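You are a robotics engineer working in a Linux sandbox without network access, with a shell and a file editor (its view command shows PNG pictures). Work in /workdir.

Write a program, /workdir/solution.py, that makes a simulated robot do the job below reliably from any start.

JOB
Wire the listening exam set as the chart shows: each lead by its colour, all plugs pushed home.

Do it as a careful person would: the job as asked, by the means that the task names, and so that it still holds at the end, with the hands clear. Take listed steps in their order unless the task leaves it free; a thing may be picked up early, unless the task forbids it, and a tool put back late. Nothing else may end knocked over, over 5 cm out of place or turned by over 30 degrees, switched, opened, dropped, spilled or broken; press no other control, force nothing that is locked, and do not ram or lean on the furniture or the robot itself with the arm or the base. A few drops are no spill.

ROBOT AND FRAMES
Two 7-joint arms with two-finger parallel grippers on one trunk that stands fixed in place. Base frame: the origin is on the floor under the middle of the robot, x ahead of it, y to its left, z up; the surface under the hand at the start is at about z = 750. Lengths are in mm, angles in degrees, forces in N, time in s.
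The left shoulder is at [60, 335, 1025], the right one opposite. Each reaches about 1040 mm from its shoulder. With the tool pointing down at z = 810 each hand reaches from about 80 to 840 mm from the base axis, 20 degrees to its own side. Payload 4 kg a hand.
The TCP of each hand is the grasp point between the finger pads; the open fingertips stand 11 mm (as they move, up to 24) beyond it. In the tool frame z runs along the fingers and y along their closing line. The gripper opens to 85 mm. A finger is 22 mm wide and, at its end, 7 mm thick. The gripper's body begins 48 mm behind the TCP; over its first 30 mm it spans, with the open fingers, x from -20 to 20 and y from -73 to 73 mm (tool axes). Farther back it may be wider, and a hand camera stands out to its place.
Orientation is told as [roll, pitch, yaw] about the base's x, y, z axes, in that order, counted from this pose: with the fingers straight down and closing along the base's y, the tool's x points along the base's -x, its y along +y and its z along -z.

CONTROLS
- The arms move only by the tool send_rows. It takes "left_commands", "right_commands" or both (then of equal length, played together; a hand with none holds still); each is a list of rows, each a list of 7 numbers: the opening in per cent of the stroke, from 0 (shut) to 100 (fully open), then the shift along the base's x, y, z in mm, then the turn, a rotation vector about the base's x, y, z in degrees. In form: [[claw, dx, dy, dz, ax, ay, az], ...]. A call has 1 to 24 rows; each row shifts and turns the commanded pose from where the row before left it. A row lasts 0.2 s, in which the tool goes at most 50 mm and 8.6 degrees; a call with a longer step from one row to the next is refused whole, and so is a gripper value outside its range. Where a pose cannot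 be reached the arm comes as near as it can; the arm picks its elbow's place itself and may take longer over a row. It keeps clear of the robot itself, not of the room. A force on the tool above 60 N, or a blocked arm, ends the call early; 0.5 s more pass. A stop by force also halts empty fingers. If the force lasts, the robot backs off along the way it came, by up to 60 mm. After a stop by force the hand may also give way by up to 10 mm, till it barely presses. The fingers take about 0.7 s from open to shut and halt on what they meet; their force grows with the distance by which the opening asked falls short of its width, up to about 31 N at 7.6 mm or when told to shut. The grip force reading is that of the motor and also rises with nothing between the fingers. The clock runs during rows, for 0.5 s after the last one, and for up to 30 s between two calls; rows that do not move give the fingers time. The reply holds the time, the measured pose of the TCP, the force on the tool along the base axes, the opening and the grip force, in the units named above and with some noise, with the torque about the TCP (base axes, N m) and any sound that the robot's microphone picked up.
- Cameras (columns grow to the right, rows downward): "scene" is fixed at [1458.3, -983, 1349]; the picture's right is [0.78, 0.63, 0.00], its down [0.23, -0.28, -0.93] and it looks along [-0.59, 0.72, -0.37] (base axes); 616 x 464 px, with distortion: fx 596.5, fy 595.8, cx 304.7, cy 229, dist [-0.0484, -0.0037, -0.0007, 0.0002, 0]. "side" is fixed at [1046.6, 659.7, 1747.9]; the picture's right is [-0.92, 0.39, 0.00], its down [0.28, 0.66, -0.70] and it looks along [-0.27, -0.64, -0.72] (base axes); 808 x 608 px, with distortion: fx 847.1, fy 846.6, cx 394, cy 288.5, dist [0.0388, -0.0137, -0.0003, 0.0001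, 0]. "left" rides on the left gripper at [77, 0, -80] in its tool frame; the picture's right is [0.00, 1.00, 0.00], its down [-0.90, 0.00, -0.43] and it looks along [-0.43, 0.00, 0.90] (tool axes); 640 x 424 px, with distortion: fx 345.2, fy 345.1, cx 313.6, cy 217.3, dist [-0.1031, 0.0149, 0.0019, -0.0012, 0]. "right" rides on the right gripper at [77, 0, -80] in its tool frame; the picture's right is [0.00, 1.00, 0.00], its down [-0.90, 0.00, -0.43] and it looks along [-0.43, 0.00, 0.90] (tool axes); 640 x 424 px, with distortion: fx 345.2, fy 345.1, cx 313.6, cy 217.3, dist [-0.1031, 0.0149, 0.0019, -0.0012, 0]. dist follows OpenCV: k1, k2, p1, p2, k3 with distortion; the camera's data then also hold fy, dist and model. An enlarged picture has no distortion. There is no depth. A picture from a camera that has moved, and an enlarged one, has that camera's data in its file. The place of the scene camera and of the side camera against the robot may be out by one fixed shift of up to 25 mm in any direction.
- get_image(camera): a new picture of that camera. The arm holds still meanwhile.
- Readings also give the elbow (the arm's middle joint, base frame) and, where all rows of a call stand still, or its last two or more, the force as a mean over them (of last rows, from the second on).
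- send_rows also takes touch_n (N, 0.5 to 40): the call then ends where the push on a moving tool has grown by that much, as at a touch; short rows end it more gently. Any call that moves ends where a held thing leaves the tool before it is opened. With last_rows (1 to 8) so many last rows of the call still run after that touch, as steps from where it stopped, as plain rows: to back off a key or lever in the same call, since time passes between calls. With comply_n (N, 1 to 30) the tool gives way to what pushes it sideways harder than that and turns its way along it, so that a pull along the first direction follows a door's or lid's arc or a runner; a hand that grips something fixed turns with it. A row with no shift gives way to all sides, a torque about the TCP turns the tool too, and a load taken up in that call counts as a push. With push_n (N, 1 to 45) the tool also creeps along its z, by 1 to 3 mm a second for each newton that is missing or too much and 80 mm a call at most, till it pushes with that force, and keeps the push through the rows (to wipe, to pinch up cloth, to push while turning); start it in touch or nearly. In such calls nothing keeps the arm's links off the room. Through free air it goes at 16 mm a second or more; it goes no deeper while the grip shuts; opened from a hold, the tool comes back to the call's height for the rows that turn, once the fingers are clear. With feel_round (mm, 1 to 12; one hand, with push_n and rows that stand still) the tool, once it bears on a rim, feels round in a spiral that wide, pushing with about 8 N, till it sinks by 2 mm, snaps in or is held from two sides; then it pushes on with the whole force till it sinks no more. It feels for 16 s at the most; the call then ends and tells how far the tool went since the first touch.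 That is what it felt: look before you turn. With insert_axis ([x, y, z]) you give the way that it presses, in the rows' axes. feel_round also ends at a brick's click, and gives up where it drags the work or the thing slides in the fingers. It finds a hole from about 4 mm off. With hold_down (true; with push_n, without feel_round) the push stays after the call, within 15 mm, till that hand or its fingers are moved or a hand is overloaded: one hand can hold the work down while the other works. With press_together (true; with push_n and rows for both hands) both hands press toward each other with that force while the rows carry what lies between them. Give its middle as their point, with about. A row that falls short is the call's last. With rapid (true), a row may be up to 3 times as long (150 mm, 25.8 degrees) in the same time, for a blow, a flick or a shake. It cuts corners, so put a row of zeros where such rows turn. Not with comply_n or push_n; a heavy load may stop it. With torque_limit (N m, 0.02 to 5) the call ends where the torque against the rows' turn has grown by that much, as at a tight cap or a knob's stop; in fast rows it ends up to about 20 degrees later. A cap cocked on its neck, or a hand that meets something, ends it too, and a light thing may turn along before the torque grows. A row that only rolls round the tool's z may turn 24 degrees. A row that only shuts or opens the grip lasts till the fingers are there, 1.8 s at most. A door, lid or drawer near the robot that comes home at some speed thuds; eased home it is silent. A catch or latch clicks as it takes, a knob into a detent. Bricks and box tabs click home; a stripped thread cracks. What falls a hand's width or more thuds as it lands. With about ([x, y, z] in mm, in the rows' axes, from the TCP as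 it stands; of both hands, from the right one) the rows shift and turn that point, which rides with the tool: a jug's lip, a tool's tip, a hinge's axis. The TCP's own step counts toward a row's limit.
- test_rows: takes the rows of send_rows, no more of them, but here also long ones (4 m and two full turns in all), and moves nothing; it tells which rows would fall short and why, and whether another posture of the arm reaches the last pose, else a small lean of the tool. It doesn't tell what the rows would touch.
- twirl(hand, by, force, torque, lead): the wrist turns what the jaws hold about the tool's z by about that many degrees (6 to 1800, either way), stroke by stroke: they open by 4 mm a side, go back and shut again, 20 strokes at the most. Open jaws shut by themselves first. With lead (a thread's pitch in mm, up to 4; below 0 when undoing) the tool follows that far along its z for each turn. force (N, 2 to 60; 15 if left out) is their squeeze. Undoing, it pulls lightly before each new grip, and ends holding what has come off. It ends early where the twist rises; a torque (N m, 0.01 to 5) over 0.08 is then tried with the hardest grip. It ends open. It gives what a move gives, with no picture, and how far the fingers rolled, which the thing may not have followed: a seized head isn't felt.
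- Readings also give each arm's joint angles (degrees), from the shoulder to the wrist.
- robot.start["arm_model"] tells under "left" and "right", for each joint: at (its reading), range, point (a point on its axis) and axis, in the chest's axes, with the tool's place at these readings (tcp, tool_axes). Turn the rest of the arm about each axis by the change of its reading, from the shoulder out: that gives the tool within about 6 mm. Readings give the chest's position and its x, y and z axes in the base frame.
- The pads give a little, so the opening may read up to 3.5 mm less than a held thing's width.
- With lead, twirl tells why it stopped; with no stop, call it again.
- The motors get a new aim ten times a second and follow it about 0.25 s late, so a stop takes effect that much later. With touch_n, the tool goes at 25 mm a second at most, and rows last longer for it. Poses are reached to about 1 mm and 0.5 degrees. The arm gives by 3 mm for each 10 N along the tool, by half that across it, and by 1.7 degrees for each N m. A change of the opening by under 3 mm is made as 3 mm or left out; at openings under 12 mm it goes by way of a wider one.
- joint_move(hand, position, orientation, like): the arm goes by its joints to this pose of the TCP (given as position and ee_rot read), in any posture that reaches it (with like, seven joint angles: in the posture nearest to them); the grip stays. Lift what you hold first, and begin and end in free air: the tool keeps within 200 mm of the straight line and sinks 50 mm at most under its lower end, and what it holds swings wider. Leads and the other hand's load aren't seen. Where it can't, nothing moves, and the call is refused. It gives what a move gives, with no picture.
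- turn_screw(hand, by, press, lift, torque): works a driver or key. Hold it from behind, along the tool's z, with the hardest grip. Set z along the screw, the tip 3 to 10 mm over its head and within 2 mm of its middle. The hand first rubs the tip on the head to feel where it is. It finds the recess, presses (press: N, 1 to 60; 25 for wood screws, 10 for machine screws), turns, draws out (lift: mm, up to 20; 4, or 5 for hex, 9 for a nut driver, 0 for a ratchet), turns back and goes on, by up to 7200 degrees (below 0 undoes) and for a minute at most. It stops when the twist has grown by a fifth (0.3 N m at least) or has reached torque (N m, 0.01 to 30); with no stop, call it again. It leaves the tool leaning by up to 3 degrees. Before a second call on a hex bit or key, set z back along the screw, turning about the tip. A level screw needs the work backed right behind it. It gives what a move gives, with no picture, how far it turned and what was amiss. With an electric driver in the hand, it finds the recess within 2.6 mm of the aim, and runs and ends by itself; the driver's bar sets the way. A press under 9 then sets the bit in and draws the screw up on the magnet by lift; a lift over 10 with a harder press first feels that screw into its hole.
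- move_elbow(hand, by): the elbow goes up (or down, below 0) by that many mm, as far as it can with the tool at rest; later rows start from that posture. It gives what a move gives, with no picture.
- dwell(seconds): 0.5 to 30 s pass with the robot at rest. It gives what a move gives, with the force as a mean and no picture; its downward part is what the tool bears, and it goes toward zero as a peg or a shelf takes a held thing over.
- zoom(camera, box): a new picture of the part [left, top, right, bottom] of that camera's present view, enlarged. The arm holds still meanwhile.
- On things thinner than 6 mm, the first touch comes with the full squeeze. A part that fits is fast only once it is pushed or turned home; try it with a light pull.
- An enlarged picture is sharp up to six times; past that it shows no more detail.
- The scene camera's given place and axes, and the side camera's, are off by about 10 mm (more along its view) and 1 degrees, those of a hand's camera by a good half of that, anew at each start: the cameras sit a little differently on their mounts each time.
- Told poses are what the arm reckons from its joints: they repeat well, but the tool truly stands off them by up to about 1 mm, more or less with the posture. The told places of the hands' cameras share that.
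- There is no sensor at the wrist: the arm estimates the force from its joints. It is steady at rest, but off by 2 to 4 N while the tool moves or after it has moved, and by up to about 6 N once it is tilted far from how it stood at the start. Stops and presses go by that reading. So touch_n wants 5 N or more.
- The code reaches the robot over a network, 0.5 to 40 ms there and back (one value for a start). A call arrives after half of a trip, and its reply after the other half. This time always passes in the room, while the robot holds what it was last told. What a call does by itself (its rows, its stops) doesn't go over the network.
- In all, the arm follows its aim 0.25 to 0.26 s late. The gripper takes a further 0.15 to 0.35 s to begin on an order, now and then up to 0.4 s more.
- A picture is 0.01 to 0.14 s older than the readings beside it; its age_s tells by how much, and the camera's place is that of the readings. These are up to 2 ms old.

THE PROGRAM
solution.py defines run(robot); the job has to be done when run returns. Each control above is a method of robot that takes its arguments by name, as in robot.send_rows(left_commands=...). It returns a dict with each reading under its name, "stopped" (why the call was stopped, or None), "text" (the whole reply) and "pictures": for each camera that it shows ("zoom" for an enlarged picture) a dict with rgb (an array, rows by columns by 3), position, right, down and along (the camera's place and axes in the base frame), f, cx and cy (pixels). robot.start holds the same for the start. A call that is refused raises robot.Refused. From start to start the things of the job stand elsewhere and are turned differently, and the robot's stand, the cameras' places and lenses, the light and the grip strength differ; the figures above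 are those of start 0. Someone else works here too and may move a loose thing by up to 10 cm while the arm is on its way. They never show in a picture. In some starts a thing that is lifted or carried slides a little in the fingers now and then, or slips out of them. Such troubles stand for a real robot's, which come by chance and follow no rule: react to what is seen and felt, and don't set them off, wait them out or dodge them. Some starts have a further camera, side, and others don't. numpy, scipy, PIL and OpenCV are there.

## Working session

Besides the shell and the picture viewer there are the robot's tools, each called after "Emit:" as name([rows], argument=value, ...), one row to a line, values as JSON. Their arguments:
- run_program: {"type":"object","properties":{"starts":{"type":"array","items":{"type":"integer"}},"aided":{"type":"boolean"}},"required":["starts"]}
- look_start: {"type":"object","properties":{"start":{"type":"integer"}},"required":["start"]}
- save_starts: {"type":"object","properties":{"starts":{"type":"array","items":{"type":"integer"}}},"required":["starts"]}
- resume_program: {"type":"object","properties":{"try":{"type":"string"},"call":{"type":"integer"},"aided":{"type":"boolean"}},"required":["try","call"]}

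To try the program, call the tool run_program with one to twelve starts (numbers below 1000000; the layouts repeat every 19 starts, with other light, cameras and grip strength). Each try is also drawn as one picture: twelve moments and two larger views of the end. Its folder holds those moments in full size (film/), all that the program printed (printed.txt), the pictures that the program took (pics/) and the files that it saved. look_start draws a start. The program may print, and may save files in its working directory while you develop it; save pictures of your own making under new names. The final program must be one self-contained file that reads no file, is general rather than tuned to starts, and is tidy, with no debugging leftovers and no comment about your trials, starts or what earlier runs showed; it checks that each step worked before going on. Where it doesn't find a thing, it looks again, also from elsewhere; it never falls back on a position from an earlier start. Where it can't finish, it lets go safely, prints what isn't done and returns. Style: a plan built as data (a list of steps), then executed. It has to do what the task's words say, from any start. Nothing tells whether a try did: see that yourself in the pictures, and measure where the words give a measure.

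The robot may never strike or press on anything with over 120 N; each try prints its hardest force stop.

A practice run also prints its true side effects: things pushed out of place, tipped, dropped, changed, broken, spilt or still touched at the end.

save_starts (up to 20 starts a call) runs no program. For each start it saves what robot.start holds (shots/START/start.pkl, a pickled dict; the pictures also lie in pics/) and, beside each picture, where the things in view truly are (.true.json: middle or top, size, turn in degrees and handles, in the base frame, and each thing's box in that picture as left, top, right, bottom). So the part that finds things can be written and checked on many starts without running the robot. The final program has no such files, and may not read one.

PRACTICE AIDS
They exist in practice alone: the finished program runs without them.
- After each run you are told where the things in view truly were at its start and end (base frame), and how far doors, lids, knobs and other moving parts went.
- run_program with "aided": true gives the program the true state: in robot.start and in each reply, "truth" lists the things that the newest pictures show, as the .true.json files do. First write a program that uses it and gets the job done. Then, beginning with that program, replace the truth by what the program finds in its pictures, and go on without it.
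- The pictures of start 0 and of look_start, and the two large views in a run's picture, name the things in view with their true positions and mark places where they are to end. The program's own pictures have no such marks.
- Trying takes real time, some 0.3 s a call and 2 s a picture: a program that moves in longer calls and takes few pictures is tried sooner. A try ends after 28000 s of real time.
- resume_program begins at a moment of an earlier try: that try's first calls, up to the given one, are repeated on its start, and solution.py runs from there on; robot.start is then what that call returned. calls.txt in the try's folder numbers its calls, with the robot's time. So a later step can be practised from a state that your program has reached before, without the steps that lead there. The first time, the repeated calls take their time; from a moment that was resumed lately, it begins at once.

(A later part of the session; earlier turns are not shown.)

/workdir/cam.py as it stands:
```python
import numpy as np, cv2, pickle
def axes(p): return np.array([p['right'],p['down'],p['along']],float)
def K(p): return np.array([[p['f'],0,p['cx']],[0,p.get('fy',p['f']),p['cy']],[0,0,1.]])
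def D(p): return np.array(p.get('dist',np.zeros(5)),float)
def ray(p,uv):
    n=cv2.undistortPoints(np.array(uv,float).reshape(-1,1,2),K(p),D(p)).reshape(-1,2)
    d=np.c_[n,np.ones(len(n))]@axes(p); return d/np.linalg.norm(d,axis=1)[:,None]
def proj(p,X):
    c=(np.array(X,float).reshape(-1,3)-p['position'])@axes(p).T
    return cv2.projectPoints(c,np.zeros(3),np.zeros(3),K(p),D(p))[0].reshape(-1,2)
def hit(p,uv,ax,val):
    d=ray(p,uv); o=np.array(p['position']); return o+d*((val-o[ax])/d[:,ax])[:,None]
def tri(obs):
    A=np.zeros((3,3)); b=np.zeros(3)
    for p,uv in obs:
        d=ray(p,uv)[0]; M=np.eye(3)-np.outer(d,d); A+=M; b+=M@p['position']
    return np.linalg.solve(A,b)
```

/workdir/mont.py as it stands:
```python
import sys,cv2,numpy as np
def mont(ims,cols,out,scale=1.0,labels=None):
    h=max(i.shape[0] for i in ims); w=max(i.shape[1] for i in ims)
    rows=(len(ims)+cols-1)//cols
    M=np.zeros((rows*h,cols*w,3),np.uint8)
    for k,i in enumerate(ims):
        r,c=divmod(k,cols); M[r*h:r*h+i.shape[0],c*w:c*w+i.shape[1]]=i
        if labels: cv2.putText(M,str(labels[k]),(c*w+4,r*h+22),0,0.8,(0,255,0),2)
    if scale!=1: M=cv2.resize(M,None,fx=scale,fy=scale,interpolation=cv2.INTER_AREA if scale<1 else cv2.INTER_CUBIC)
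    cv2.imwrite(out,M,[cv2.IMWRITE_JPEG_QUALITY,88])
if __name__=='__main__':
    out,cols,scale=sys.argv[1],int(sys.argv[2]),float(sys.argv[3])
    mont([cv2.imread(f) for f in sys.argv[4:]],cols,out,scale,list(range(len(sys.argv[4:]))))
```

View /workdir/view/a.jpg

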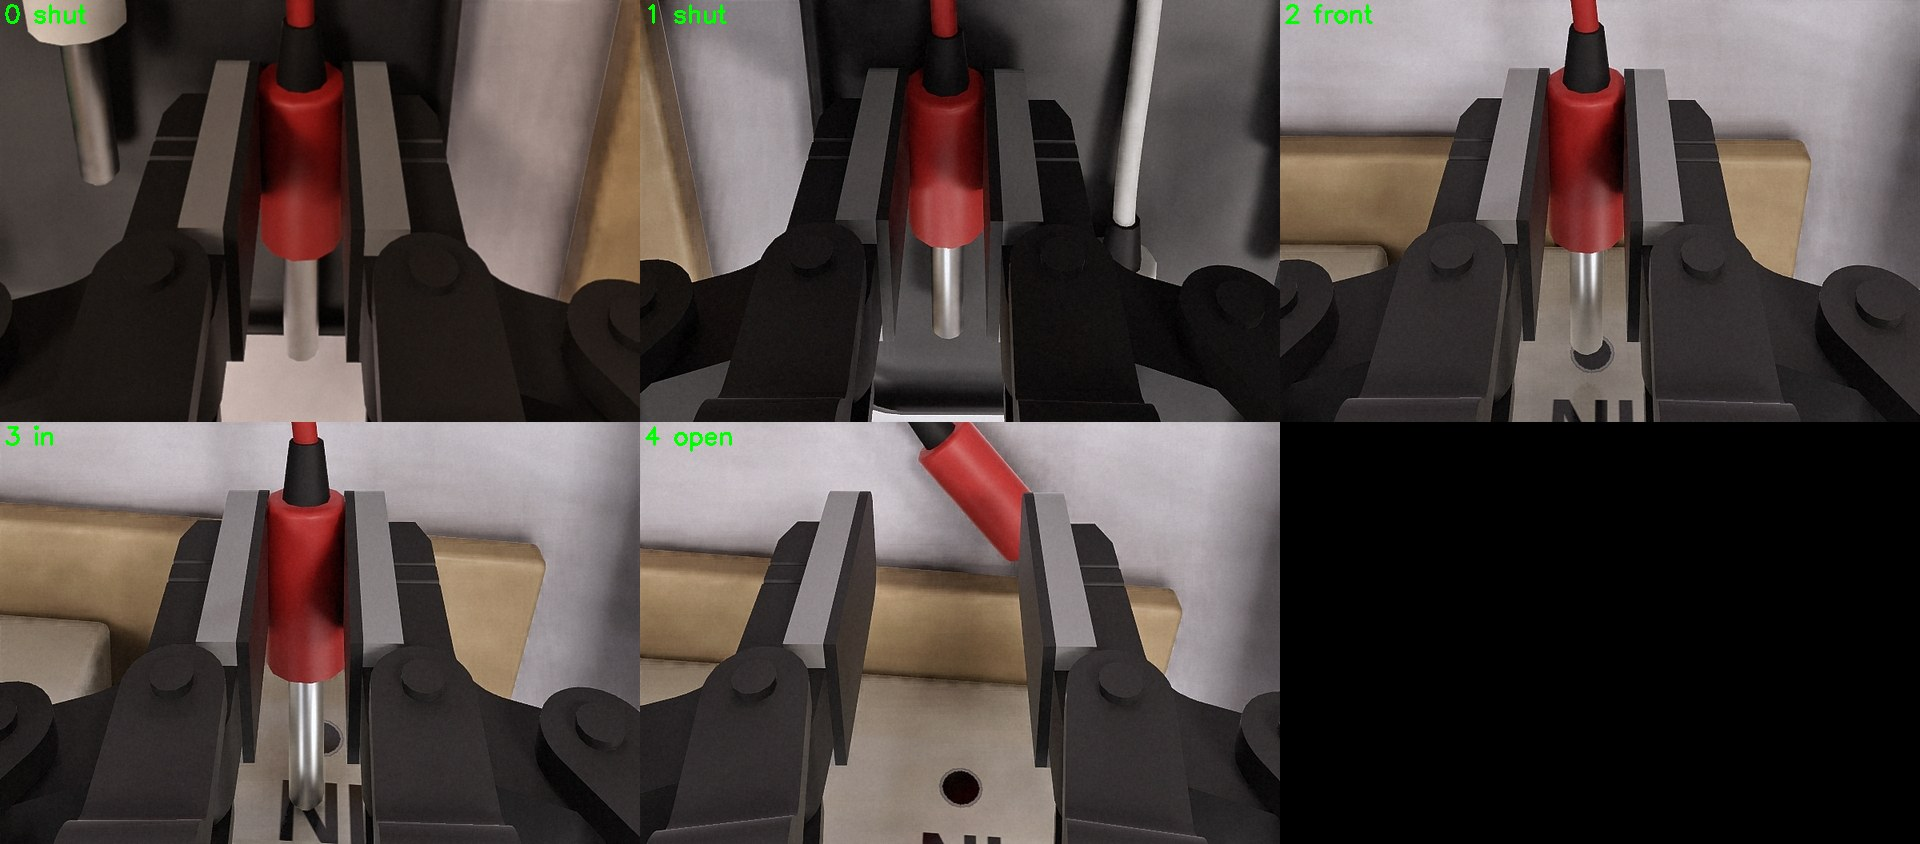

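```bash
cd /workdir; cat > t3.py <<'E'
from cam import *
from mont import mont
from scipy.spatial.transform import Rotation as Rot
np.set_printoptions(precision=1,suppress=True,linewidth=200)
L=pickle.load(open('runs/003_start0/log.pkl','rb'))
E={'left':np.array([2.22,3.08,7.11,0.5,0.11,-0.36]),'right':np.array([3.87,-2.19,-1.57,0.,-0.59,-0.24])}
def fix(l):
    p=dict(l['pic']); e=E[l['cam']]; A=axes(p); p['position']=p['position']+e[:3]@A
    B=Rot.from_rotvec(np.radians(e[3:])).as_matrix().T@A
    p['right'],p['down'],p['along']=B; return p
def samp(p,X):
    c=(X-p['position'])@axes(p).T
    n=c[...,:2]/c[...,2:]; k=D(p); r2=(n**2).sum(-1); x_,y_=n[...,0],n[...,1]
    g=1+k[0]*r2+k[1]*r2**2
    u=(x_*g+2*k[2]*x_*y_+k[3]*(r2+2*x_**2))*p['f']+p['cx']; v=(y_*g+k[2]*(r2+2*y_**2)+2*k[3]*x_*y_)*p.get('fy',p['f'])+p['cy']
    u[(r2>2)|(c[...,2]<0)]=-9
    return cv2.remap(p['rgb'],u.astype('f4'),v.astype('f4'),cv2.INTER_CUBIC)
def top(p,z,x0,x1,y0,y1,s=3):
    Y,X=np.meshgrid(np.arange(y0,y1,1/s),np.arange(x0,x1,1/s))
    im=samp(p,np.stack([X,Y,np.full_like(X,z)],-1))[...,::-1].copy()
    for x in range(x0,x1,20): cv2.line(im,(0,int((x-x0)*s)),(im.shape[1],int((x-x0)*s)),(0,255,0),1) if x%40==10 or x%40==0 else None
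    return im
if __name__=='__main__':
    # height of the tops by agreement between views
    for ids,y0,y1 in (((8,12,13,14,15),120,160),((24,28,29,30,31),-380,-340),((8,10,6),-50,0),((24,26,20),-270,-230)):
        best=[]
        for z in np.arange(805,830,1.):
            Y,X=np.meshgrid(np.arange(y0,y1,.5),np.arange(548,566,.5))
            I=[samp(fix(L[i]),np.stack([X,Y,np.full_like(X,z)],-1)).mean(2).ravel() for i in ids]
            best.append((np.nanmean(np.corrcoef(I)),z))
        print(ids,max(best))
    mont([top(fix(L[i]),817,490,610,-490,270,2.5) for i in (8,10,24,27,26)]+[top(fix(L[i]),762,470,650,-490,270,2.5) for i in (8,)],1,'view/a.jpg')
E
python3 t3.py 2>&1 | grep -v -i warn
```

```text
(8, 12, 13, 14, 15) (np.float64(0.6136941876394076), np.float64(816.0))
(24, 28, 29, 30, 31) (np.float64(0.7023728738709208), np.float64(814.0))
(8, 10, 6) (np.float64(0.886757494871238), np.float64(816.0))
(24, 26, 20) (np.float64(0.7485552550337682), np.float64(815.0))
```

View /workdir/view/a.jpg

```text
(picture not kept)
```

```bash
cd /workdir; cat > lib1.py <<'E'
import numpy as np, pickle, cv2, time
from scipy.spatial.transform import Rotation as Rot
R0=np.diag([-1.,1,-1])
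SH={'left':np.array([60,335,1025.]),'right':np.array([60,-335,1025.])}
class P:
    def __init__(s,p,yaw,lean=(0,0,0)): s.p=np.array(p,float); s.yaw=float(yaw); s.lean=np.array(lean,float)
    @property
    def rot(s): return Rot.from_rotvec(np.radians(s.lean))*Rot.from_euler('z',s.yaw,degrees=True)
    @property
    def R(s): return s.rot.as_matrix()@R0
    def mix(s,o,t): return P(s.p+(o.p-s.p)*t,s.yaw+(o.yaw-s.yaw)*t,s.lean+(o.lean-s.lean)*t)
    def by(s,d): return P(s.p+d,s.yaw,s.lean)
    def back(s,d): return s.by(-d*s.R[:,2])
def reach(h,q): return np.linalg.norm(q.p-309.5*q.R[:,2]-SH[h])
def grasp(h,G,yaw,depth,lim=724,extra=(0,0,0)):
    ax=np.array([np.cos(np.radians(yaw)),np.sin(np.radians(yaw)),0])
    for f in sorted(np.arange(-35,35.1,.5),key=abs):
        q=P(G,yaw,ax*f).back(depth)
        if reach(h,q.by(np.array(extra)))<=lim: return q
    return None
class A:
    def __init__(s,robot):
        s.r=robot; s.last=robot.start; s.claw={'left':100,'right':100}; s.log=[]; s.yaw={'left':0,'right':360}
        for h in s.yaw: s.yaw[h]=180 if abs(s.last[h+'_ee_rot'][2])>30 else s.yaw[h]
    def pose(s,h):
        r=Rot.from_euler('xyz',s.last[h+'_ee_rot'],degrees=True); z=r.apply([0,0,1]); c=np.cross([0,0,1],z); n=np.linalg.norm(c)
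        lean=c/max(n,1e-9)*np.arctan2(n,z[2]); y=np.degrees((Rot.from_rotvec(-lean)*r).as_rotvec()[2])
        y=s.yaw[h]+(y-s.yaw[h]+180)%360-180
        return P(s.last[h+'_position'],y,np.degrees(lean))
    def go(s,step=40,opts={},**tg):
        st={h:s.pose(h) for h in tg}
        n=int(max(max(1,np.ceil(np.linalg.norm(tg[h].p-st[h].p)/step),np.ceil(np.hypot(tg[h].yaw-st[h].yaw,np.linalg.norm(tg[h].lean-st[h].lean))/8)) for h in tg))
        rows={}
        for h in tg:
            Q=[st[h].mix(tg[h],i/n) for i in range(n+1)]
            rows[h]=[[s.claw[h],*(b.p-a.p),*np.degrees((b.rot*a.rot.inv()).as_rotvec())] for a,b in zip(Q,Q[1:])]
            s.yaw[h]=tg[h].yaw
        for i in range(0,n,24):
            s.last=s.r.send_rows(**{h+'_commands':rows[h][i:i+24] for h in tg},**opts)
        for h in tg:
            e=np.linalg.norm(s.pose(h).p-tg[h].p)
            if e>2 or s.last['stopped']: s.show(h,f'OFF {e:.1f}')
    def still(s,h,n=1,**k):
        s.last=s.r.send_rows(**{h+'_commands':[[s.claw[h],0,0,0,0,0,0]]*n},**k)
    def grip(s,**c):
        s.claw.update(c)
        s.last=s.r.send_rows(**{h+'_commands':[[v,0,0,0,0,0,0]]*1 for h,v in c.items()})
    def show(s,h,tag=''):
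        L=s.last; x=[l for l in L['text'].split('\n') if not l.startswith(('left','right','clock','chest'))]
        print(tag,L['clock'],h,*[L[h+'_'+k] for k in ('position','ee_rot','force','gripper_width','grip_force')],L['stopped'] or '',x or '')
    def snap(s,cam,box=None,tag=''):
        r=s.r.get_image(camera=cam) if box is None else s.r.zoom(camera=cam,box=box)
        p=r['pictures']['zoom' if box else cam]
        s.log.append(dict(tag=tag,cam=cam,pic=p,state={k:v for k,v in s.last.items() if k!='pictures'},truth=r.get('truth')))
        return p
    def save(s): pickle.dump(s.log,open('log.pkl','wb'))
E
cat lib1.py > solution.py; cat >> solution.py <<'E'
S=dict(A=-440,B=-360,P=-235,I=-170,a1=-138,a2=-106,a3=-74,a4=-42,a5=-10,C=60,D=140,E=220)
LE=[('red',642,-85,'A','a1'),('white',676,-125,'a5','E'),('green',710,-75,'a3','C'),('grey',744,-110,'P','I'),('blue',778,-90,'a4','D'),('yellow',812,-120,'B','a2')]
TOPS=[(-440,-440),(-360,-360),(-285,-230),(-172,-8),(60,60),(140,140),(220,220)]
SG={'left':1,'right':-1}; OT={'left':'right','right':'left'}
def run(robot):
    a=A(robot)
    try: job(a)
    finally: a.save()
def brace(a,h,y):
    c=[np.clip(y+SG[h]*165,*t) for t in TOPS]; c=min([v for v in c if (v-y)*SG[h]>=155],key=lambda v:abs(v-y))
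    q=grasp(h,[554,c,816],180,24,extra=(0,0,30))
    a.claw[h]=0
    a.go(**{h:q.by([0,0,25])}); a.go(**{h:q.by([0,0,4])})
    a.still(h,2,push_n=35,hold_down=True); a.show(h,'brace')
def unbrace(a,h):
    a.go(**{h:a.pose(h).by([0,0,35])},step=15); a.show(h,'unbrace')
def home(a,h,k):
    q=a.pose(h)
    a.go(**{h:q.by([-(q.p[0]-591)-25,0,0])},step=5,opts=dict(touch_n=32)); a.show(h,'home '+k)
    a.snap(h,[194,235,434,424],tag='home '+k)
    a.still(h,3); a.show(h,'  after'); a.show(OT[h],'  other')
    a.go(**{h:a.pose(h).by([6,0,0])},step=2); a.show(h,'  back')
    a.grip(**{h:26}); a.show(h,'  open')
    a.go(**{h:a.pose(h).back(55)})
def job(a):
    a.go(left=P([600,150,1040],45),right=P([600,-350,1040],315))
    for col,x,y,kr,kl in LE:
        print('=====',col)
        a.claw=dict(left=25,right=25); g={};dep={}
        for h in SG:
            q=grasp(h,[x,y+SG[h]*194,761],180-90*SG[h],19,730)
            f=np.radians(np.linalg.norm(q.lean)); dep[h]=24-min(5,(6.3-17*np.sin(f))/np.cos(f))
            g[h]=grasp(h,[x,y+SG[h]*194,761],180-90*SG[h],dep[h],730); print(h,g[h].lean,dep[h])
        hov={h:grasp(h,[x-5,y+SG[h]*194,830],180-90*SG[h],19) for h in SG}
        a.go(**hov)
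        a.go(**{h:g[h].back(25) for h in SG})
        for h in SG: a.snap(h,tag='pre '+col)
        a.go(step=6,**g)
        for h in SG: a.show(h,'down')
        a.grip(left=0,right=0)
        for h in SG: a.show(h,'shut')
        a.go(step=10,**{h:g[h].back(20).by([0,-SG[h]*3,0]) for h in SG})
        a.go(step=15,**{h:grasp(h,[x-5,y+SG[h]*180,850],180-90*SG[h],19) for h in SG})
        a.snap('scene',[30,200,420,400],tag='lift '+col)
        ys=dict(left=S[kl],right=S[kr])
        wait=max(ys['left'],ys['right']+230)
        a.go(step=20,left=grasp('left',[655,wait,835],180,19),right=grasp('right',[655,ys['right'],835],180,19))
        h='right'; q=grasp(h,[628,ys[h],791],180,dep[h])
        a.go(right=q,step=15); a.go(right=q); a.snap(h,[194,235,434,424],tag='front '+kr)
        a.go(right=q.by([-26,0,0]),step=4,opts=dict(touch_n=7)); a.show(h,'part '+kr)
        part=a.pose(h)
        a.grip(right=26); a.go(right=a.pose(h).back(55))
        brace(a,'right',ys['left'])
        h='left'; q=grasp(h,[628,ys[h],791],180,dep[h])
        a.go(left=grasp(h,[645,ys[h],820],180,dep[h]),step=20); a.go(left=q,step=15); a.go(left=q); a.snap(h,[194,235,434,424],tag='front '+kl)
        a.go(left=q.by([-20,0,0]),step=4,opts=dict(touch_n=7)); a.show(h,'part '+kl)
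        home(a,'left',kl)
        unbrace(a,'right')
        a.claw['right']=26
        a.go(right=part.back(55),left=grasp('left',[590,max(ys['left'],ys['right']+170),845],180,24))
        brace(a,'left',ys['right'])
        a.go(right=part.by([0,0,-2]),step=12); a.grip(right=0); a.show('right','regrip')
        home(a,'right',kr)
        unbrace(a,'left')
        a.snap('scene',[30,200,420,400],tag='end '+col)
        a.snap('side',[240,120,700,540],tag='end '+col)
E
```

```text
(no output)
```

Emit:
run_program(starts=[0], aided=true)

```text
start 0: the program ran to its end; ended at 335 s after 277 calls; force stops 0; side effects: none; picture: runs/006_start0/film.png
truly, at the start (base frame, mm): grey lead middle [744.0, -110.0, 757.0]; grey plug middle [744.0, -320.0, 761.0], turned -178.0 degrees; grey plug middle [744.0, 100.0, 761.0], turned -2.0 degrees; red lead middle [642.0, -85.0, 757.0]; red plug middle [642.0, -295.0, 761.0], turned -4.0 degrees; red plug middle [642.0, 125.0, 761.0], turned -108.0 degrees; yellow lead middle [812.0, -120.0, 757.0]; yellow plug middle [812.0, -330.0, 762.0], turned -95.0 degrees; yellow plug middle [812.0, 90.0, 761.0], turned -2.0 degrees; green lead middle [710.0, -75.0, 757.0]; green plug middle [710.0, -285.0, 761.0], turned -8.0 degrees; green plug middle [710.0, 135.0, 762.0], turned -104.0 degrees; blue lead middle [778.0, -90.0, 757.0]; blue plug middle [778.0, -300.0, 761.0], turned -178.0 degrees; blue plug middle [778.0, 120.0, 761.0], turned -2.0 degrees; white lead middle [676.0, -125.0, 757.0]
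truly, at the end (base frame, mm): grey lead middle [688.0, -156.0, 767.0]; grey plug middle [601.0, -247.0, 765.0], turned 112.0 degrees; grey plug middle [576.0, -171.0, 791.0], turned 88.0 degrees; red lead middle [668.0, -298.0, 765.0]; red plug middle [565.0, -441.0, 791.0], turned -95.0 degrees; red plug middle [696.0, -94.0, 761.0], turned 5.0 degrees; yellow lead middle [667.0, -233.0, 778.0]; yellow plug middle [566.0, -361.0, 791.0], turned 91.0 degrees; yellow plug middle [577.0, -107.0, 790.0], turned 85.0 degrees; green lead middle [683.0, -5.0, 772.0]; green plug middle [567.0, -75.0, 791.0], turned -92.0 degrees; green plug middle [573.0, 59.0, 791.0], turned -88.0 degrees; blue lead middle [677.0, 51.0, 775.0]; blue plug middle [567.0, -43.0, 791.0], turned 92.0 degrees; blue plug middle [568.0, 139.0, 791.0], turned 88.0 degrees; white lead middle [600.0, 91.0, 793.0]
 -89.9] [0.0, 0.6, 0.3] 22.4 0.0  
shut 285.9 left [806.4, 73.5, 781.8] [-12.9, -0.3, 90.0] [-0.4, -0.9, 0.2] 13.5 30.9  
shut 285.9 right [810.6, -313.6, 780.4] [4.6, 0.0, -89.8] [0.5, -0.5, 0.1] 14.0 30.9  
part B 296.8 right [602.4, -360.8, 809.5] [0.0, -0.1, -180.0] [2.8, -1.2, -4.2] 14.0 31.2  
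brace 302.3 right [554.6, -270.6, 838.6] [-0.3, 0.2, -180.0] [-1.9, -0.1, 9.5] 0.0 25.7  
part a2 307.6 left [607.0, -106.7, 812.6] [0.7, 0.0, -179.8] [0.3, -3.1, -1.4] 13.5 30.3  
OFF 10.9 309.9 left [572.5, -106.3, 821.4] [0.9, 1.3, -179.7] [6.6, -3.0, 9.1] 0.0 21.5  
home a2 309.9 left [572.5, -106.3, 821.4] [0.9, 1.3, -179.7] [6.6, -3.0, 9.1] 0.0 21.5  
  after 311.0 left [572.5, -106.1, 821.2] [1.0, 0.9, -179.7] [7.5, -3.2, 9.0] 0.0 21.4  
  other 311.0 right [554.7, -270.5, 838.6] [-0.1, 0.0, -180.0] [-7.5, -1.5, 34.0] 0.0 21.0  
OFF 5.7 312.1 left [572.8, -106.2, 821.1] [0.8, 0.3, -179.9] [-0.9, -0.8, 11.6] 0.0 21.0  
  back 312.1 left [572.8, -106.2, 821.1] [0.8, 0.3, -179.9] [-0.9, -0.8, 11.6] 0.0 21.0  
  open 314.8 left [573.2, -106.4, 821.4] [0.5, 0.2, -180.0] [-0.5, -1.4, 0.2] 22.1 0.0  
OFF 8.6 315.7 left [571.5, -105.7, 867.9] [0.5, 0.2, -180.0] [-0.7, -0.8, -0.9] 22.1 0.0  
OFF 19.2 316.9 right [553.5, -270.6, 854.4] [-0.1, 0.0, -180.0] [1.2, 0.0, -1.8] 0.0 25.3  
unbrace 316.9 right [553.5, -270.6, 854.4] [-0.1, 0.0, -180.0] [1.2, 0.0, -1.8] 0.0 25.3  
brace 322.0 left [552.6, -172.6, 839.4] [0.7, 0.2, 179.8] [-3.5, 1.1, 11.1] 0.0 24.6  
regrip 325.4 right [603.2, -361.1, 807.8] [0.0, 0.1, 180.0] [0.0, -0.9, -1.3] 14.0 30.6  
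OFF 12.5 327.5 right [577.4, -361.4, 812.8] [-0.1, 2.1, 179.9] [18.0, -0.5, 1.8] 13.5 31.2  ['heard: snap']
home B 327.5 right [577.4, -361.4, 812.8] [-0.1, 2.1, 179.9] [18.0, -0.5, 1.8] 13.5 31.2  ['heard: snap']
  after 328.6 right [577.4, -361.4, 812.8] [-0.1, 2.1, 179.9] [18.2, -0.3, 1.6] 13.5 31.2  
  other 328.6 left [552.6, -172.6, 839.4] [0.9, 0.0, 179.8] [-8.8, 6.5, 29.9] 0.0 25.6  
OFF 5.8 329.8 right [577.6, -361.4, 812.7] [-0.1, 1.6, 179.9] [8.5, 0.6, 4.1] 13.5 30.8  
  back 329.8 right [577.6, -361.4, 812.7] [-0.1, 1.6, 179.9] [8.5, 0.6, 4.1] 13.5 30.8  
  open 331.9 right [577.9, -360.2, 813.4] [-0.3, 0.0, 179.8] [0.0, 0.0, -2.5] 22.9 0.0  
OFF 8.7 332.8 right [571.4, -361.4, 862.7] [-0.2, 0.0, 179.8] [-0.1, -1.0, -2.6] 22.9 0.1  
OFF 22.1 334.6 left [553.5, -171.7, 852.3] [0.9, 0.1, 179.8] [-0.9, -2.9, -0.5] 0.0 25.1  
unbrace 334.6 left [553.5, -171.7, 852.3] [0.9, 0.1, 179.8] [-0.9, -2.9, -0.5] 0.0 25.1
```

```bash
cd /workdir; cut -c1-260 runs/006_start0/printed.txt | head -70
```

```text
===== red
left [0. 0. 0.] 19
right [-0. -0.  0.] 19
down 6.0 left [641.5, 109.3, 780.6] [-0.2, 0.1, 89.7] [-1.0, -1.6, 1.2] 20.8 0.2  
down 6.0 right [641.8, -278.9, 780.7] [0.0, 0.1, -89.8] [0.8, 0.2, -0.2] 21.3 0.1  
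shut 7.4 left [641.5, 109.3, 780.8] [-0.2, 0.1, 89.7] [-0.7, -1.8, 1.7] 14.0 31.2  
shut 7.4 right [641.9, -279.0, 780.8] [0.0, 0.1, -89.8] [1.1, 0.3, -0.3] 14.0 30.3  
OFF 5.4 18.3 right [607.4, -440.3, 810.2] [0.1, 0.1, -179.6] [-1.3, -0.1, -1.8] 14.0 31.7 stopped in row 7 (right hand): the force on the tool changed by as much as was asked; the commanded pose now lies on the row's line, as far along as the tool got ["stoppe
part A 18.3 right [607.4, -440.3, 810.2] [0.1, 0.1, -179.6] [-1.3, -0.1, -1.8] 14.0 31.7 stopped in row 7 (right hand): the force on the tool changed by as much as was asked; the commanded pose now lies on the row's line, as far along as the tool got ["stopped
brace 23.2 right [554.6, -360.2, 838.5] [0.1, -0.1, -179.7] [-2.7, -1.1, 11.2] 0.0 21.0  
OFF 9.1 28.2 left [617.0, -136.6, 810.9] [6.3, 0.1, -180.0] [-1.4, -1.9, -1.1] 14.0 30.2 stopped in row 5 (left hand): the force on the tool changed by as much as was asked; the commanded pose now lies on the row's line, as far along as the tool got ["stopped 
part a1 28.2 left [617.0, -136.6, 810.9] [6.3, 0.1, -180.0] [-1.4, -1.9, -1.1] 14.0 30.2 stopped in row 5 (left hand): the force on the tool changed by as much as was asked; the commanded pose now lies on the row's line, as far along as the tool got ["stopped 
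OFF 32.7 30.5 left [598.7, -136.1, 812.1] [7.1, 1.9, -179.4] [-3.8, -0.9, 0.6] 14.0 31.4 stopped in row 9 (left hand): the force on the tool changed by as much as was asked; the commanded pose now lies on the row's line, as far along as the tool got ["stopped 
home a1 30.5 left [598.7, -136.1, 812.1] [7.1, 1.9, -179.4] [-3.8, -0.9, 0.6] 14.0 31.4 stopped in row 9 (left hand): the force on the tool changed by as much as was asked; the commanded pose now lies on the row's line, as far along as the tool got ["stopped i
  after 31.7 left [598.7, -136.1, 812.1] [7.1, 1.9, -179.4] [-3.5, -1.3, 0.2] 14.0 30.4  
  other 31.7 right [554.9, -360.0, 838.6] [0.1, 0.0, -179.6] [-10.6, -0.3, 35.3] 0.0 24.9  
  back 32.8 left [603.3, -136.1, 812.1] [7.0, 1.8, -179.5] [-5.5, -0.9, 1.7] 14.0 30.5  
  open 33.9 left [607.3, -135.7, 812.2] [7.1, 2.2, -179.3] [-1.7, -1.4, 1.3] 22.4 0.1  
OFF 18.9 35.9 right [554.5, -359.8, 854.7] [0.0, -0.3, -179.7] [0.3, -1.5, -2.5] 0.0 25.3  
unbrace 35.9 right [554.5, -359.8, 854.7] [0.0, -0.3, -179.7] [0.3, -1.5, -2.5] 0.0 25.3  
brace 40.9 left [556.1, -269.6, 839.2] [17.7, 0.1, 179.8] [-2.8, 3.8, 9.0] 0.0 25.1  
regrip 44.5 right [608.0, -440.8, 807.8] [0.2, 0.5, -179.7] [1.3, -0.5, -1.7] 14.0 30.5  
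OFF 11.1 46.8 right [576.9, -442.0, 809.4] [0.3, 2.4, -180.0] [20.7, -1.6, -1.4] 14.0 30.8  ['heard: snap']
home A 46.8 right [576.9, -442.0, 809.4] [0.3, 2.4, -180.0] [20.7, -1.6, -1.4] 14.0 30.8  ['heard: snap']
  after 47.9 right [576.9, -442.0, 809.4] [0.3, 2.3, -179.9] [20.9, -1.5, -1.3] 14.0 30.6  
  other 47.9 left [555.8, -276.2, 839.3] [18.4, 0.2, 179.9] [-6.5, 7.2, 24.1] 0.0 24.8  
OFF 5.8 49.0 right [577.1, -442.0, 809.1] [0.3, 1.8, -179.9] [10.9, -1.8, -1.8] 14.0 30.8  
  back 49.0 right [577.1, -442.0, 809.1] [0.3, 1.8, -179.9] [10.9, -1.8, -1.8] 14.0 30.8  
  open 50.1 right [571.9, -440.5, 808.2] [0.2, 0.3, -179.8] [2.3, -1.3, -1.5] 22.1 0.2  
OFF 22.8 52.3 left [555.1, -274.7, 851.6] [17.6, 0.1, 179.9] [-1.4, -2.2, 0.9] 0.0 25.0  
unbrace 52.3 left [555.1, -274.7, 851.6] [17.6, 0.1, 179.9] [-1.4, -2.2, 0.9] 0.0 25.0  
===== white
left [0. 0. 0.] 19
right [-0. -0.  0.] 19
down 58.7 left [675.6, 69.3, 779.7] [-0.1, -0.1, 89.6] [-2.1, -1.3, 1.1] 20.8 0.0  
down 58.7 right [676.0, -318.8, 781.1] [0.2, 0.1, -89.8] [-0.4, 0.8, 0.9] 22.4 0.0  
shut 59.8 left [675.6, 69.3, 779.5] [-0.1, -0.1, 89.6] [-1.7, -1.3, 0.8] 14.0 30.3  
shut 59.8 right [677.0, -318.5, 781.4] [0.3, -0.2, -89.9] [2.2, 0.2, 0.1] 14.0 30.7  
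OFF 5.2 71.0 right [606.8, -12.0, 810.4] [0.4, 0.4, 179.9] [1.9, -2.1, -2.8] 14.0 30.5 stopped in row 7 (right hand): the force on the tool changed by as much as was asked; the commanded pose now lies on the row's line, as far along as the tool got ["stopped i
part a5 71.0 right [606.8, -12.0, 810.4] [0.4, 0.4, 179.9] [1.9, -2.1, -2.8] 14.0 30.5 stopped in row 7 (right hand): the force on the tool changed by as much as was asked; the commanded pose now lies on the row's line, as far along as the tool got ["stopped i
brace 75.8 right [553.6, 60.6, 838.4] [-0.1, 0.0, 179.9] [-1.0, -2.9, 7.0] 0.0 21.0  
OFF 12.9 81.0 left [620.9, 220.1, 810.9] [-0.1, 0.6, -179.8] [1.0, -1.9, 0.3] 13.5 30.5 stopped in row 5 (left hand): the force on the tool changed by as much as was asked; the commanded pose now lies on the row's line, as far along as the tool got ["stopped i
part E 81.0 left [620.9, 220.1, 810.9] [-0.1, 0.6, -179.8] [1.0, -1.9, 0.3] 13.5 30.5 stopped in row 5 (left hand): the force on the tool changed by as much as was asked; the commanded pose now lies on the row's line, as far along as the tool got ["stopped in 
OFF 15.5 83.7 left [581.4, 218.4, 811.7] [0.5, 2.3, 179.8] [27.6, -6.6, -8.0] 13.5 30.3  ['heard: snap']
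home E 83.7 left [581.4, 218.4, 811.7] [0.5, 2.3, 179.8] [27.6, -6.6, -8.0] 13.5 30.3  ['heard: snap']
  after 84.8 left [581.4, 218.4, 811.7] [0.5, 2.3, 179.8] [27.2, -6.4, -7.4] 13.5 31.1  
  other 84.8 right [553.5, 61.6, 838.4] [-0.1, 0.0, 179.9] [-9.0, -6.9, 28.9] 0.0 25.0  
OFF 5.9 85.9 left [581.5, 218.4, 811.5] [0.4, 1.7, 179.8] [16.6, -5.9, -3.9] 13.5 30.2  
  back 85.9 left [581.5, 218.4, 811.5] [0.4, 1.7, 179.8] [16.6, -5.9, -3.9] 13.5 30.2  
  open 87.9 left [581.3, 218.8, 811.3] [0.4, 1.9, 179.8] [-0.5, -2.2, 1.6] 22.4 0.0  
OFF 10.2 88.8 left [569.4, 220.5, 865.3] [0.0, 0.1, -180.0] [-0.7, -2.8, -1.3] 22.9 0.1  
OFF 22.3 90.1 right [553.2, 60.5, 851.6] [-0.3, 0.0, 180.0] [0.4, -0.2, -0.6] 0.0 24.7  
unbrace 90.1 right [553.2, 60.5, 851.6] [-0.3, 0.0, 180.0] [0.4, -0.2, -0.6] 0.0 24.7  
brace 94.8 left [554.0, 220.4, 839.3] [0.0, 0.2, -179.8] [-4.5, -0.8, 12.1] 0.0 25.1  
regrip 97.6 right [606.7, -12.0, 809.3] [0.0, 0.5, 180.0] [0.3, 1.4, -1.8] 14.0 30.6  
OFF 17.6 99.9 right [583.4, -12.3, 812.0] [-0.7, 2.7, 179.4] [27.6, 6.5, -6.0] 14.0 31.4  ['heard: snap']
home a5 99.9 right [583.4, -12.3, 812.0] [-0.7, 2.7, 179.4] [27.6, 6.5, -6.0] 14.0 31.4  ['heard: snap']
  after 101.1 right [583.3, -12.3, 812.0] [-0.6, 2.7, 179.3] [27.9, 6.9, -6.9] 14.0 31.0  
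  other 101.1 left [554.1, 220.3, 839.3] [0.0, 0.1, -179.8] [-11.9, 0.0, 33.9] 0.0 22.5  
OFF 5.8 102.2 right [583.5, -12.2, 811.7] [-0.5, 2.2, 179.4] [18.6, 4.2, -2.7] 14.0 30.9  
  back 102.2 right [583.5, -12.2, 811.7] [-0.5, 2.2, 179.4] [18.6, 4.2, -2.7] 14.0 30.9  
  open 104.3 right [583.5, -12.8, 811.5] [-0.5, 2.3, 179.4] [1.7, -1.5, -1.0] 22.9 0.1  
OFF 9.9 106.0 right [571.7, -12.6, 863.9] [0.3, 0.5, 179.9] [0.1, 0.2, -1.6] 22.9 0.1  
OFF 19.4 107.1 left [553.9, 220.7, 854.9] [0.0, 0.0, -179.8] [0.9, -2.3, -0.7] 0.0 24.8  
unbrace 107.1 left [553.9, 220.7, 854.9] [0.0, 0.0, -179.8] [0.9, -2.3, -0.7] 0.0 24.8  
===== green
left [0. 0. 0.] 19
right [-0. -0.  0.] 19
down 113.4 left [710.1, 118.9, 779.5] [0.1, -0.2, 90.1] [-0.5, -1.7, 1.6] 20.8 0.0  
down 113.4 right [709.7, -268.7, 779.6] [0.0, 0.0, -90.0] [1.0, 0.8, -0.9] 22.9 0.0  
```

```bash
cd /workdir; sed -n '71,400p' runs/006_start0/printed.txt | grep -v '^OFF' | grep -v -e after -e unbrace -e '  back' -e '^down'| sed 's/stopped in row.*/STOP/' | cut -c1-130; python3 - <<'E'
import pickle,cv2
from mont import mont
L=pickle.load(open('runs/006_start0/log.pkl','rb'))
I=[l for l in L if l['cam']=='side']
mont([l['pic']['rgb'][...,::-1] for l in I],3,'view/a.jpg',0.85,[l['tag'] for l in I])
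I=[l for l in L if l['tag'].startswith('pre')]
mont([l['pic']['rgb'][...,::-1] for l in I],4,'view/b.jpg',0.7,[l['tag'] for l in I])
I=[l for l in L if l['tag'][:4] in('fron','home')]
mont([l['pic']['rgb'][:,170:470,::-1] for l in I],8,'view/c.jpg',0.8,[l['tag'] for l in I])
E
```

```text
shut 114.7 left [710.2, 118.8, 779.7] [0.1, -0.2, 90.1] [-0.6, -2.0, 2.2] 13.5 30.5  
shut 114.7 right [709.7, -268.7, 779.6] [0.0, 0.0, -90.0] [1.7, -0.3, -0.6] 13.5 31.3  
part a3 125.6 right [605.5, -75.3, 810.1] [0.2, 0.4, -180.0] [0.8, -0.3, -2.2] 13.5 30.6 STOP
brace 131.4 right [555.0, -104.6, 838.4] [0.1, 0.0, -180.0] [-0.7, 0.1, 8.6] 0.0 25.5  
part C 137.4 left [614.7, 60.0, 809.5] [0.3, 0.1, -179.9] [0.6, -3.1, -0.9] 13.5 30.5 STOP
home C 139.9 left [578.8, 58.8, 813.2] [0.7, 1.7, -179.7] [21.0, -6.5, -3.7] 13.5 30.6  
  other 141.0 right [555.0, -104.3, 838.4] [0.0, 0.0, -180.0] [-9.1, -3.7, 35.0] 0.0 20.8  
  open 143.9 left [578.6, 58.9, 812.8] [0.5, 1.2, -179.7] [-1.7, -1.1, -0.7] 22.9 0.1  
brace 150.8 left [554.0, 140.1, 839.2] [0.1, 0.0, 180.0] [-3.7, -0.9, 12.4] 0.0 25.2  
regrip 154.2 right [605.1, -75.1, 807.1] [0.5, 0.5, -179.9] [-1.3, -1.0, -1.9] 13.5 30.9  
home a3 156.3 right [582.9, -75.9, 809.4] [-0.5, 2.8, 179.5] [27.2, 2.8, -7.8] 13.5 30.7  ['heard: snap']
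  other 157.4 left [554.0, 140.0, 839.2] [0.0, 0.0, -179.9] [-11.0, 2.6, 33.7] 0.0 25.2  
  open 159.9 right [582.4, -75.9, 810.3] [-0.4, 2.5, 179.7] [0.4, -0.1, -1.4] 22.4 0.0  
===== grey
left [-3.061617e-17 -5.000000e-01 -0.000000e+00] 19
right [-0. -0.  0.] 19
shut 171.2 left [743.3, 84.7, 780.0] [-0.3, 0.2, 89.8] [-1.8, -2.2, -0.2] 13.5 31.1  
shut 171.2 right [743.0, -303.7, 779.3] [0.0, 0.3, -89.7] [0.0, 0.1, -1.5] 14.0 30.6  
part P 182.3 right [611.8, -235.5, 810.3] [0.0, 0.1, 179.7] [1.1, -1.3, -1.6] 14.0 30.9 STOP
brace 189.0 right [553.7, -360.8, 838.6] [0.0, 0.3, -179.7] [-3.5, -0.3, 10.4] 0.0 25.2  
part I 195.6 left [608.2, -167.4, 809.6] [11.4, -0.1, -179.9] [1.8, -3.7, -1.0] 13.5 31.2  
home I 197.9 left [585.2, -166.3, 811.9] [12.2, 2.2, -178.9] [27.8, -15.1, -7.4] 14.0 30.5  
  other 199.1 right [553.9, -360.8, 838.6] [0.0, 0.0, -179.7] [-11.9, -0.6, 37.0] 0.0 24.5  
  open 202.2 left [581.1, -166.3, 812.0] [11.9, 1.1, -179.5] [-1.5, -2.7, -0.9] 22.9 0.0  
brace 209.3 left [554.2, -70.6, 839.2] [0.0, 0.4, 180.0] [-3.1, -0.3, 9.1] 0.0 25.3  
regrip 212.9 right [612.5, -234.2, 808.0] [-0.1, 0.2, 179.3] [0.2, -0.6, -0.6] 0.0 25.1  
home P 215.4 right [573.0, -233.8, 808.9] [-0.2, 0.8, 179.2] [12.7, 2.4, -1.2] 0.0 20.6  
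  other 216.6 left [554.4, -70.8, 839.1] [0.0, 0.0, 179.9] [-11.5, 6.9, 31.7] 0.0 21.7  
  open 218.8 right [573.0, -233.7, 808.7] [0.1, 0.2, 179.4] [2.2, 1.3, -1.1] 21.6 0.1  
===== blue
left [-3.061617e-16 -5.000000e+00 -0.000000e+00] 19.16324230341762
right [-0. -0.  0.] 19
shut 229.2 left [776.6, 105.3, 779.4] [-4.8, 0.1, 90.3] [-0.8, -2.8, 1.0] 14.0 30.7  
shut 229.2 right [778.2, -284.8, 780.0] [-0.2, -0.3, -90.0] [0.3, 0.5, -0.9] 14.0 30.8  
part a4 241.2 right [603.2, -43.0, 810.1] [-0.2, 0.4, -179.8] [3.1, -2.4, -2.6] 14.0 31.1  
brace 245.8 right [555.2, -24.3, 838.6] [-0.1, -0.2, -179.9] [-0.7, -0.5, 8.9] 0.0 21.7  
part D 251.3 left [608.1, 138.9, 809.8] [0.0, 0.2, -179.8] [1.9, -3.6, -4.0] 13.5 30.8  
home D 253.6 left [576.0, 139.1, 812.2] [0.4, 1.5, 180.0] [18.5, -4.4, -3.1] 13.5 30.4  ['heard: snap']
  other 254.7 right [555.1, -24.0, 838.6] [0.0, 0.0, -179.9] [-7.9, -7.5, 31.7] 0.0 22.2  
  open 257.8 left [576.2, 138.6, 812.3] [0.3, 1.1, 180.0] [-0.3, -0.3, -1.5] 22.9 0.1  
brace 264.8 left [554.9, 140.2, 839.2] [-0.1, 0.2, 180.0] [-4.0, 0.9, 12.4] 0.0 24.9  
regrip 268.2 right [604.1, -42.7, 807.8] [0.0, 0.6, -179.9] [1.6, -1.6, -0.3] 14.0 30.7  
home a4 270.3 right [581.9, -44.0, 810.7] [-0.5, 2.7, 179.5] [27.8, 2.5, -6.9] 13.5 30.4  ['heard: snap']
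  other 271.5 left [555.0, 140.2, 839.2] [0.0, 0.0, 179.9] [-10.8, 4.0, 33.6] 0.0 24.2  
  open 274.7 right [581.9, -43.6, 811.2] [-0.2, 2.3, 179.8] [0.2, 0.7, -1.0] 22.4 0.1  
===== yellow
left [-7.96020419e-16 -1.30000000e+01 -0.00000000e+00] 21.459043370036206
right [-8.26636589e-16 -4.50000000e+00  0.00000000e+00] 19.018448165576714
shut 285.9 left [806.4, 73.5, 781.8] [-12.9, -0.3, 90.0] [-0.4, -0.9, 0.2] 13.5 30.9  
shut 285.9 right [810.6, -313.6, 780.4] [4.6, 0.0, -89.8] [0.5, -0.5, 0.1] 14.0 30.9  
part B 296.8 right [602.4, -360.8, 809.5] [0.0, -0.1, -180.0] [2.8, -1.2, -4.2] 14.0 31.2  
brace 302.3 right [554.6, -270.6, 838.6] [-0.3, 0.2, -180.0] [-1.9, -0.1, 9.5] 0.0 25.7  
part a2 307.6 left [607.0, -106.7, 812.6] [0.7, 0.0, -179.8] [0.3, -3.1, -1.4] 13.5 30.3  
home a2 309.9 left [572.5, -106.3, 821.4] [0.9, 1.3, -179.7] [6.6, -3.0, 9.1] 0.0 21.5  
  other 311.0 right [554.7, -270.5, 838.6] [-0.1, 0.0, -180.0] [-7.5, -1.5, 34.0] 0.0 21.0  
  open 314.8 left [573.2, -106.4, 821.4] [0.5, 0.2, -180.0] [-0.5, -1.4, 0.2] 22.1 0.0  
brace 322.0 left [552.6, -172.6, 839.4] [0.7, 0.2, 179.8] [-3.5, 1.1, 11.1] 0.0 24.6  
regrip 325.4 right [603.2, -361.1, 807.8] [0.0, 0.1, 180.0] [0.0, -0.9, -1.3] 14.0 30.6  
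home B 327.5 right [577.4, -361.4, 812.8] [-0.1, 2.1, 179.9] [18.0, -0.5, 1.8] 13.5 31.2  ['heard: snap']
  other 328.6 left [552.6, -172.6, 839.4] [0.9, 0.0, 179.8] [-8.8, 6.5, 29.9] 0.0 25.6  
  open 331.9 right [577.9, -360.2, 813.4] [-0.3, 0.0, 179.8] [0.0, 0.0, -2.5] 22.9 0.0  
```

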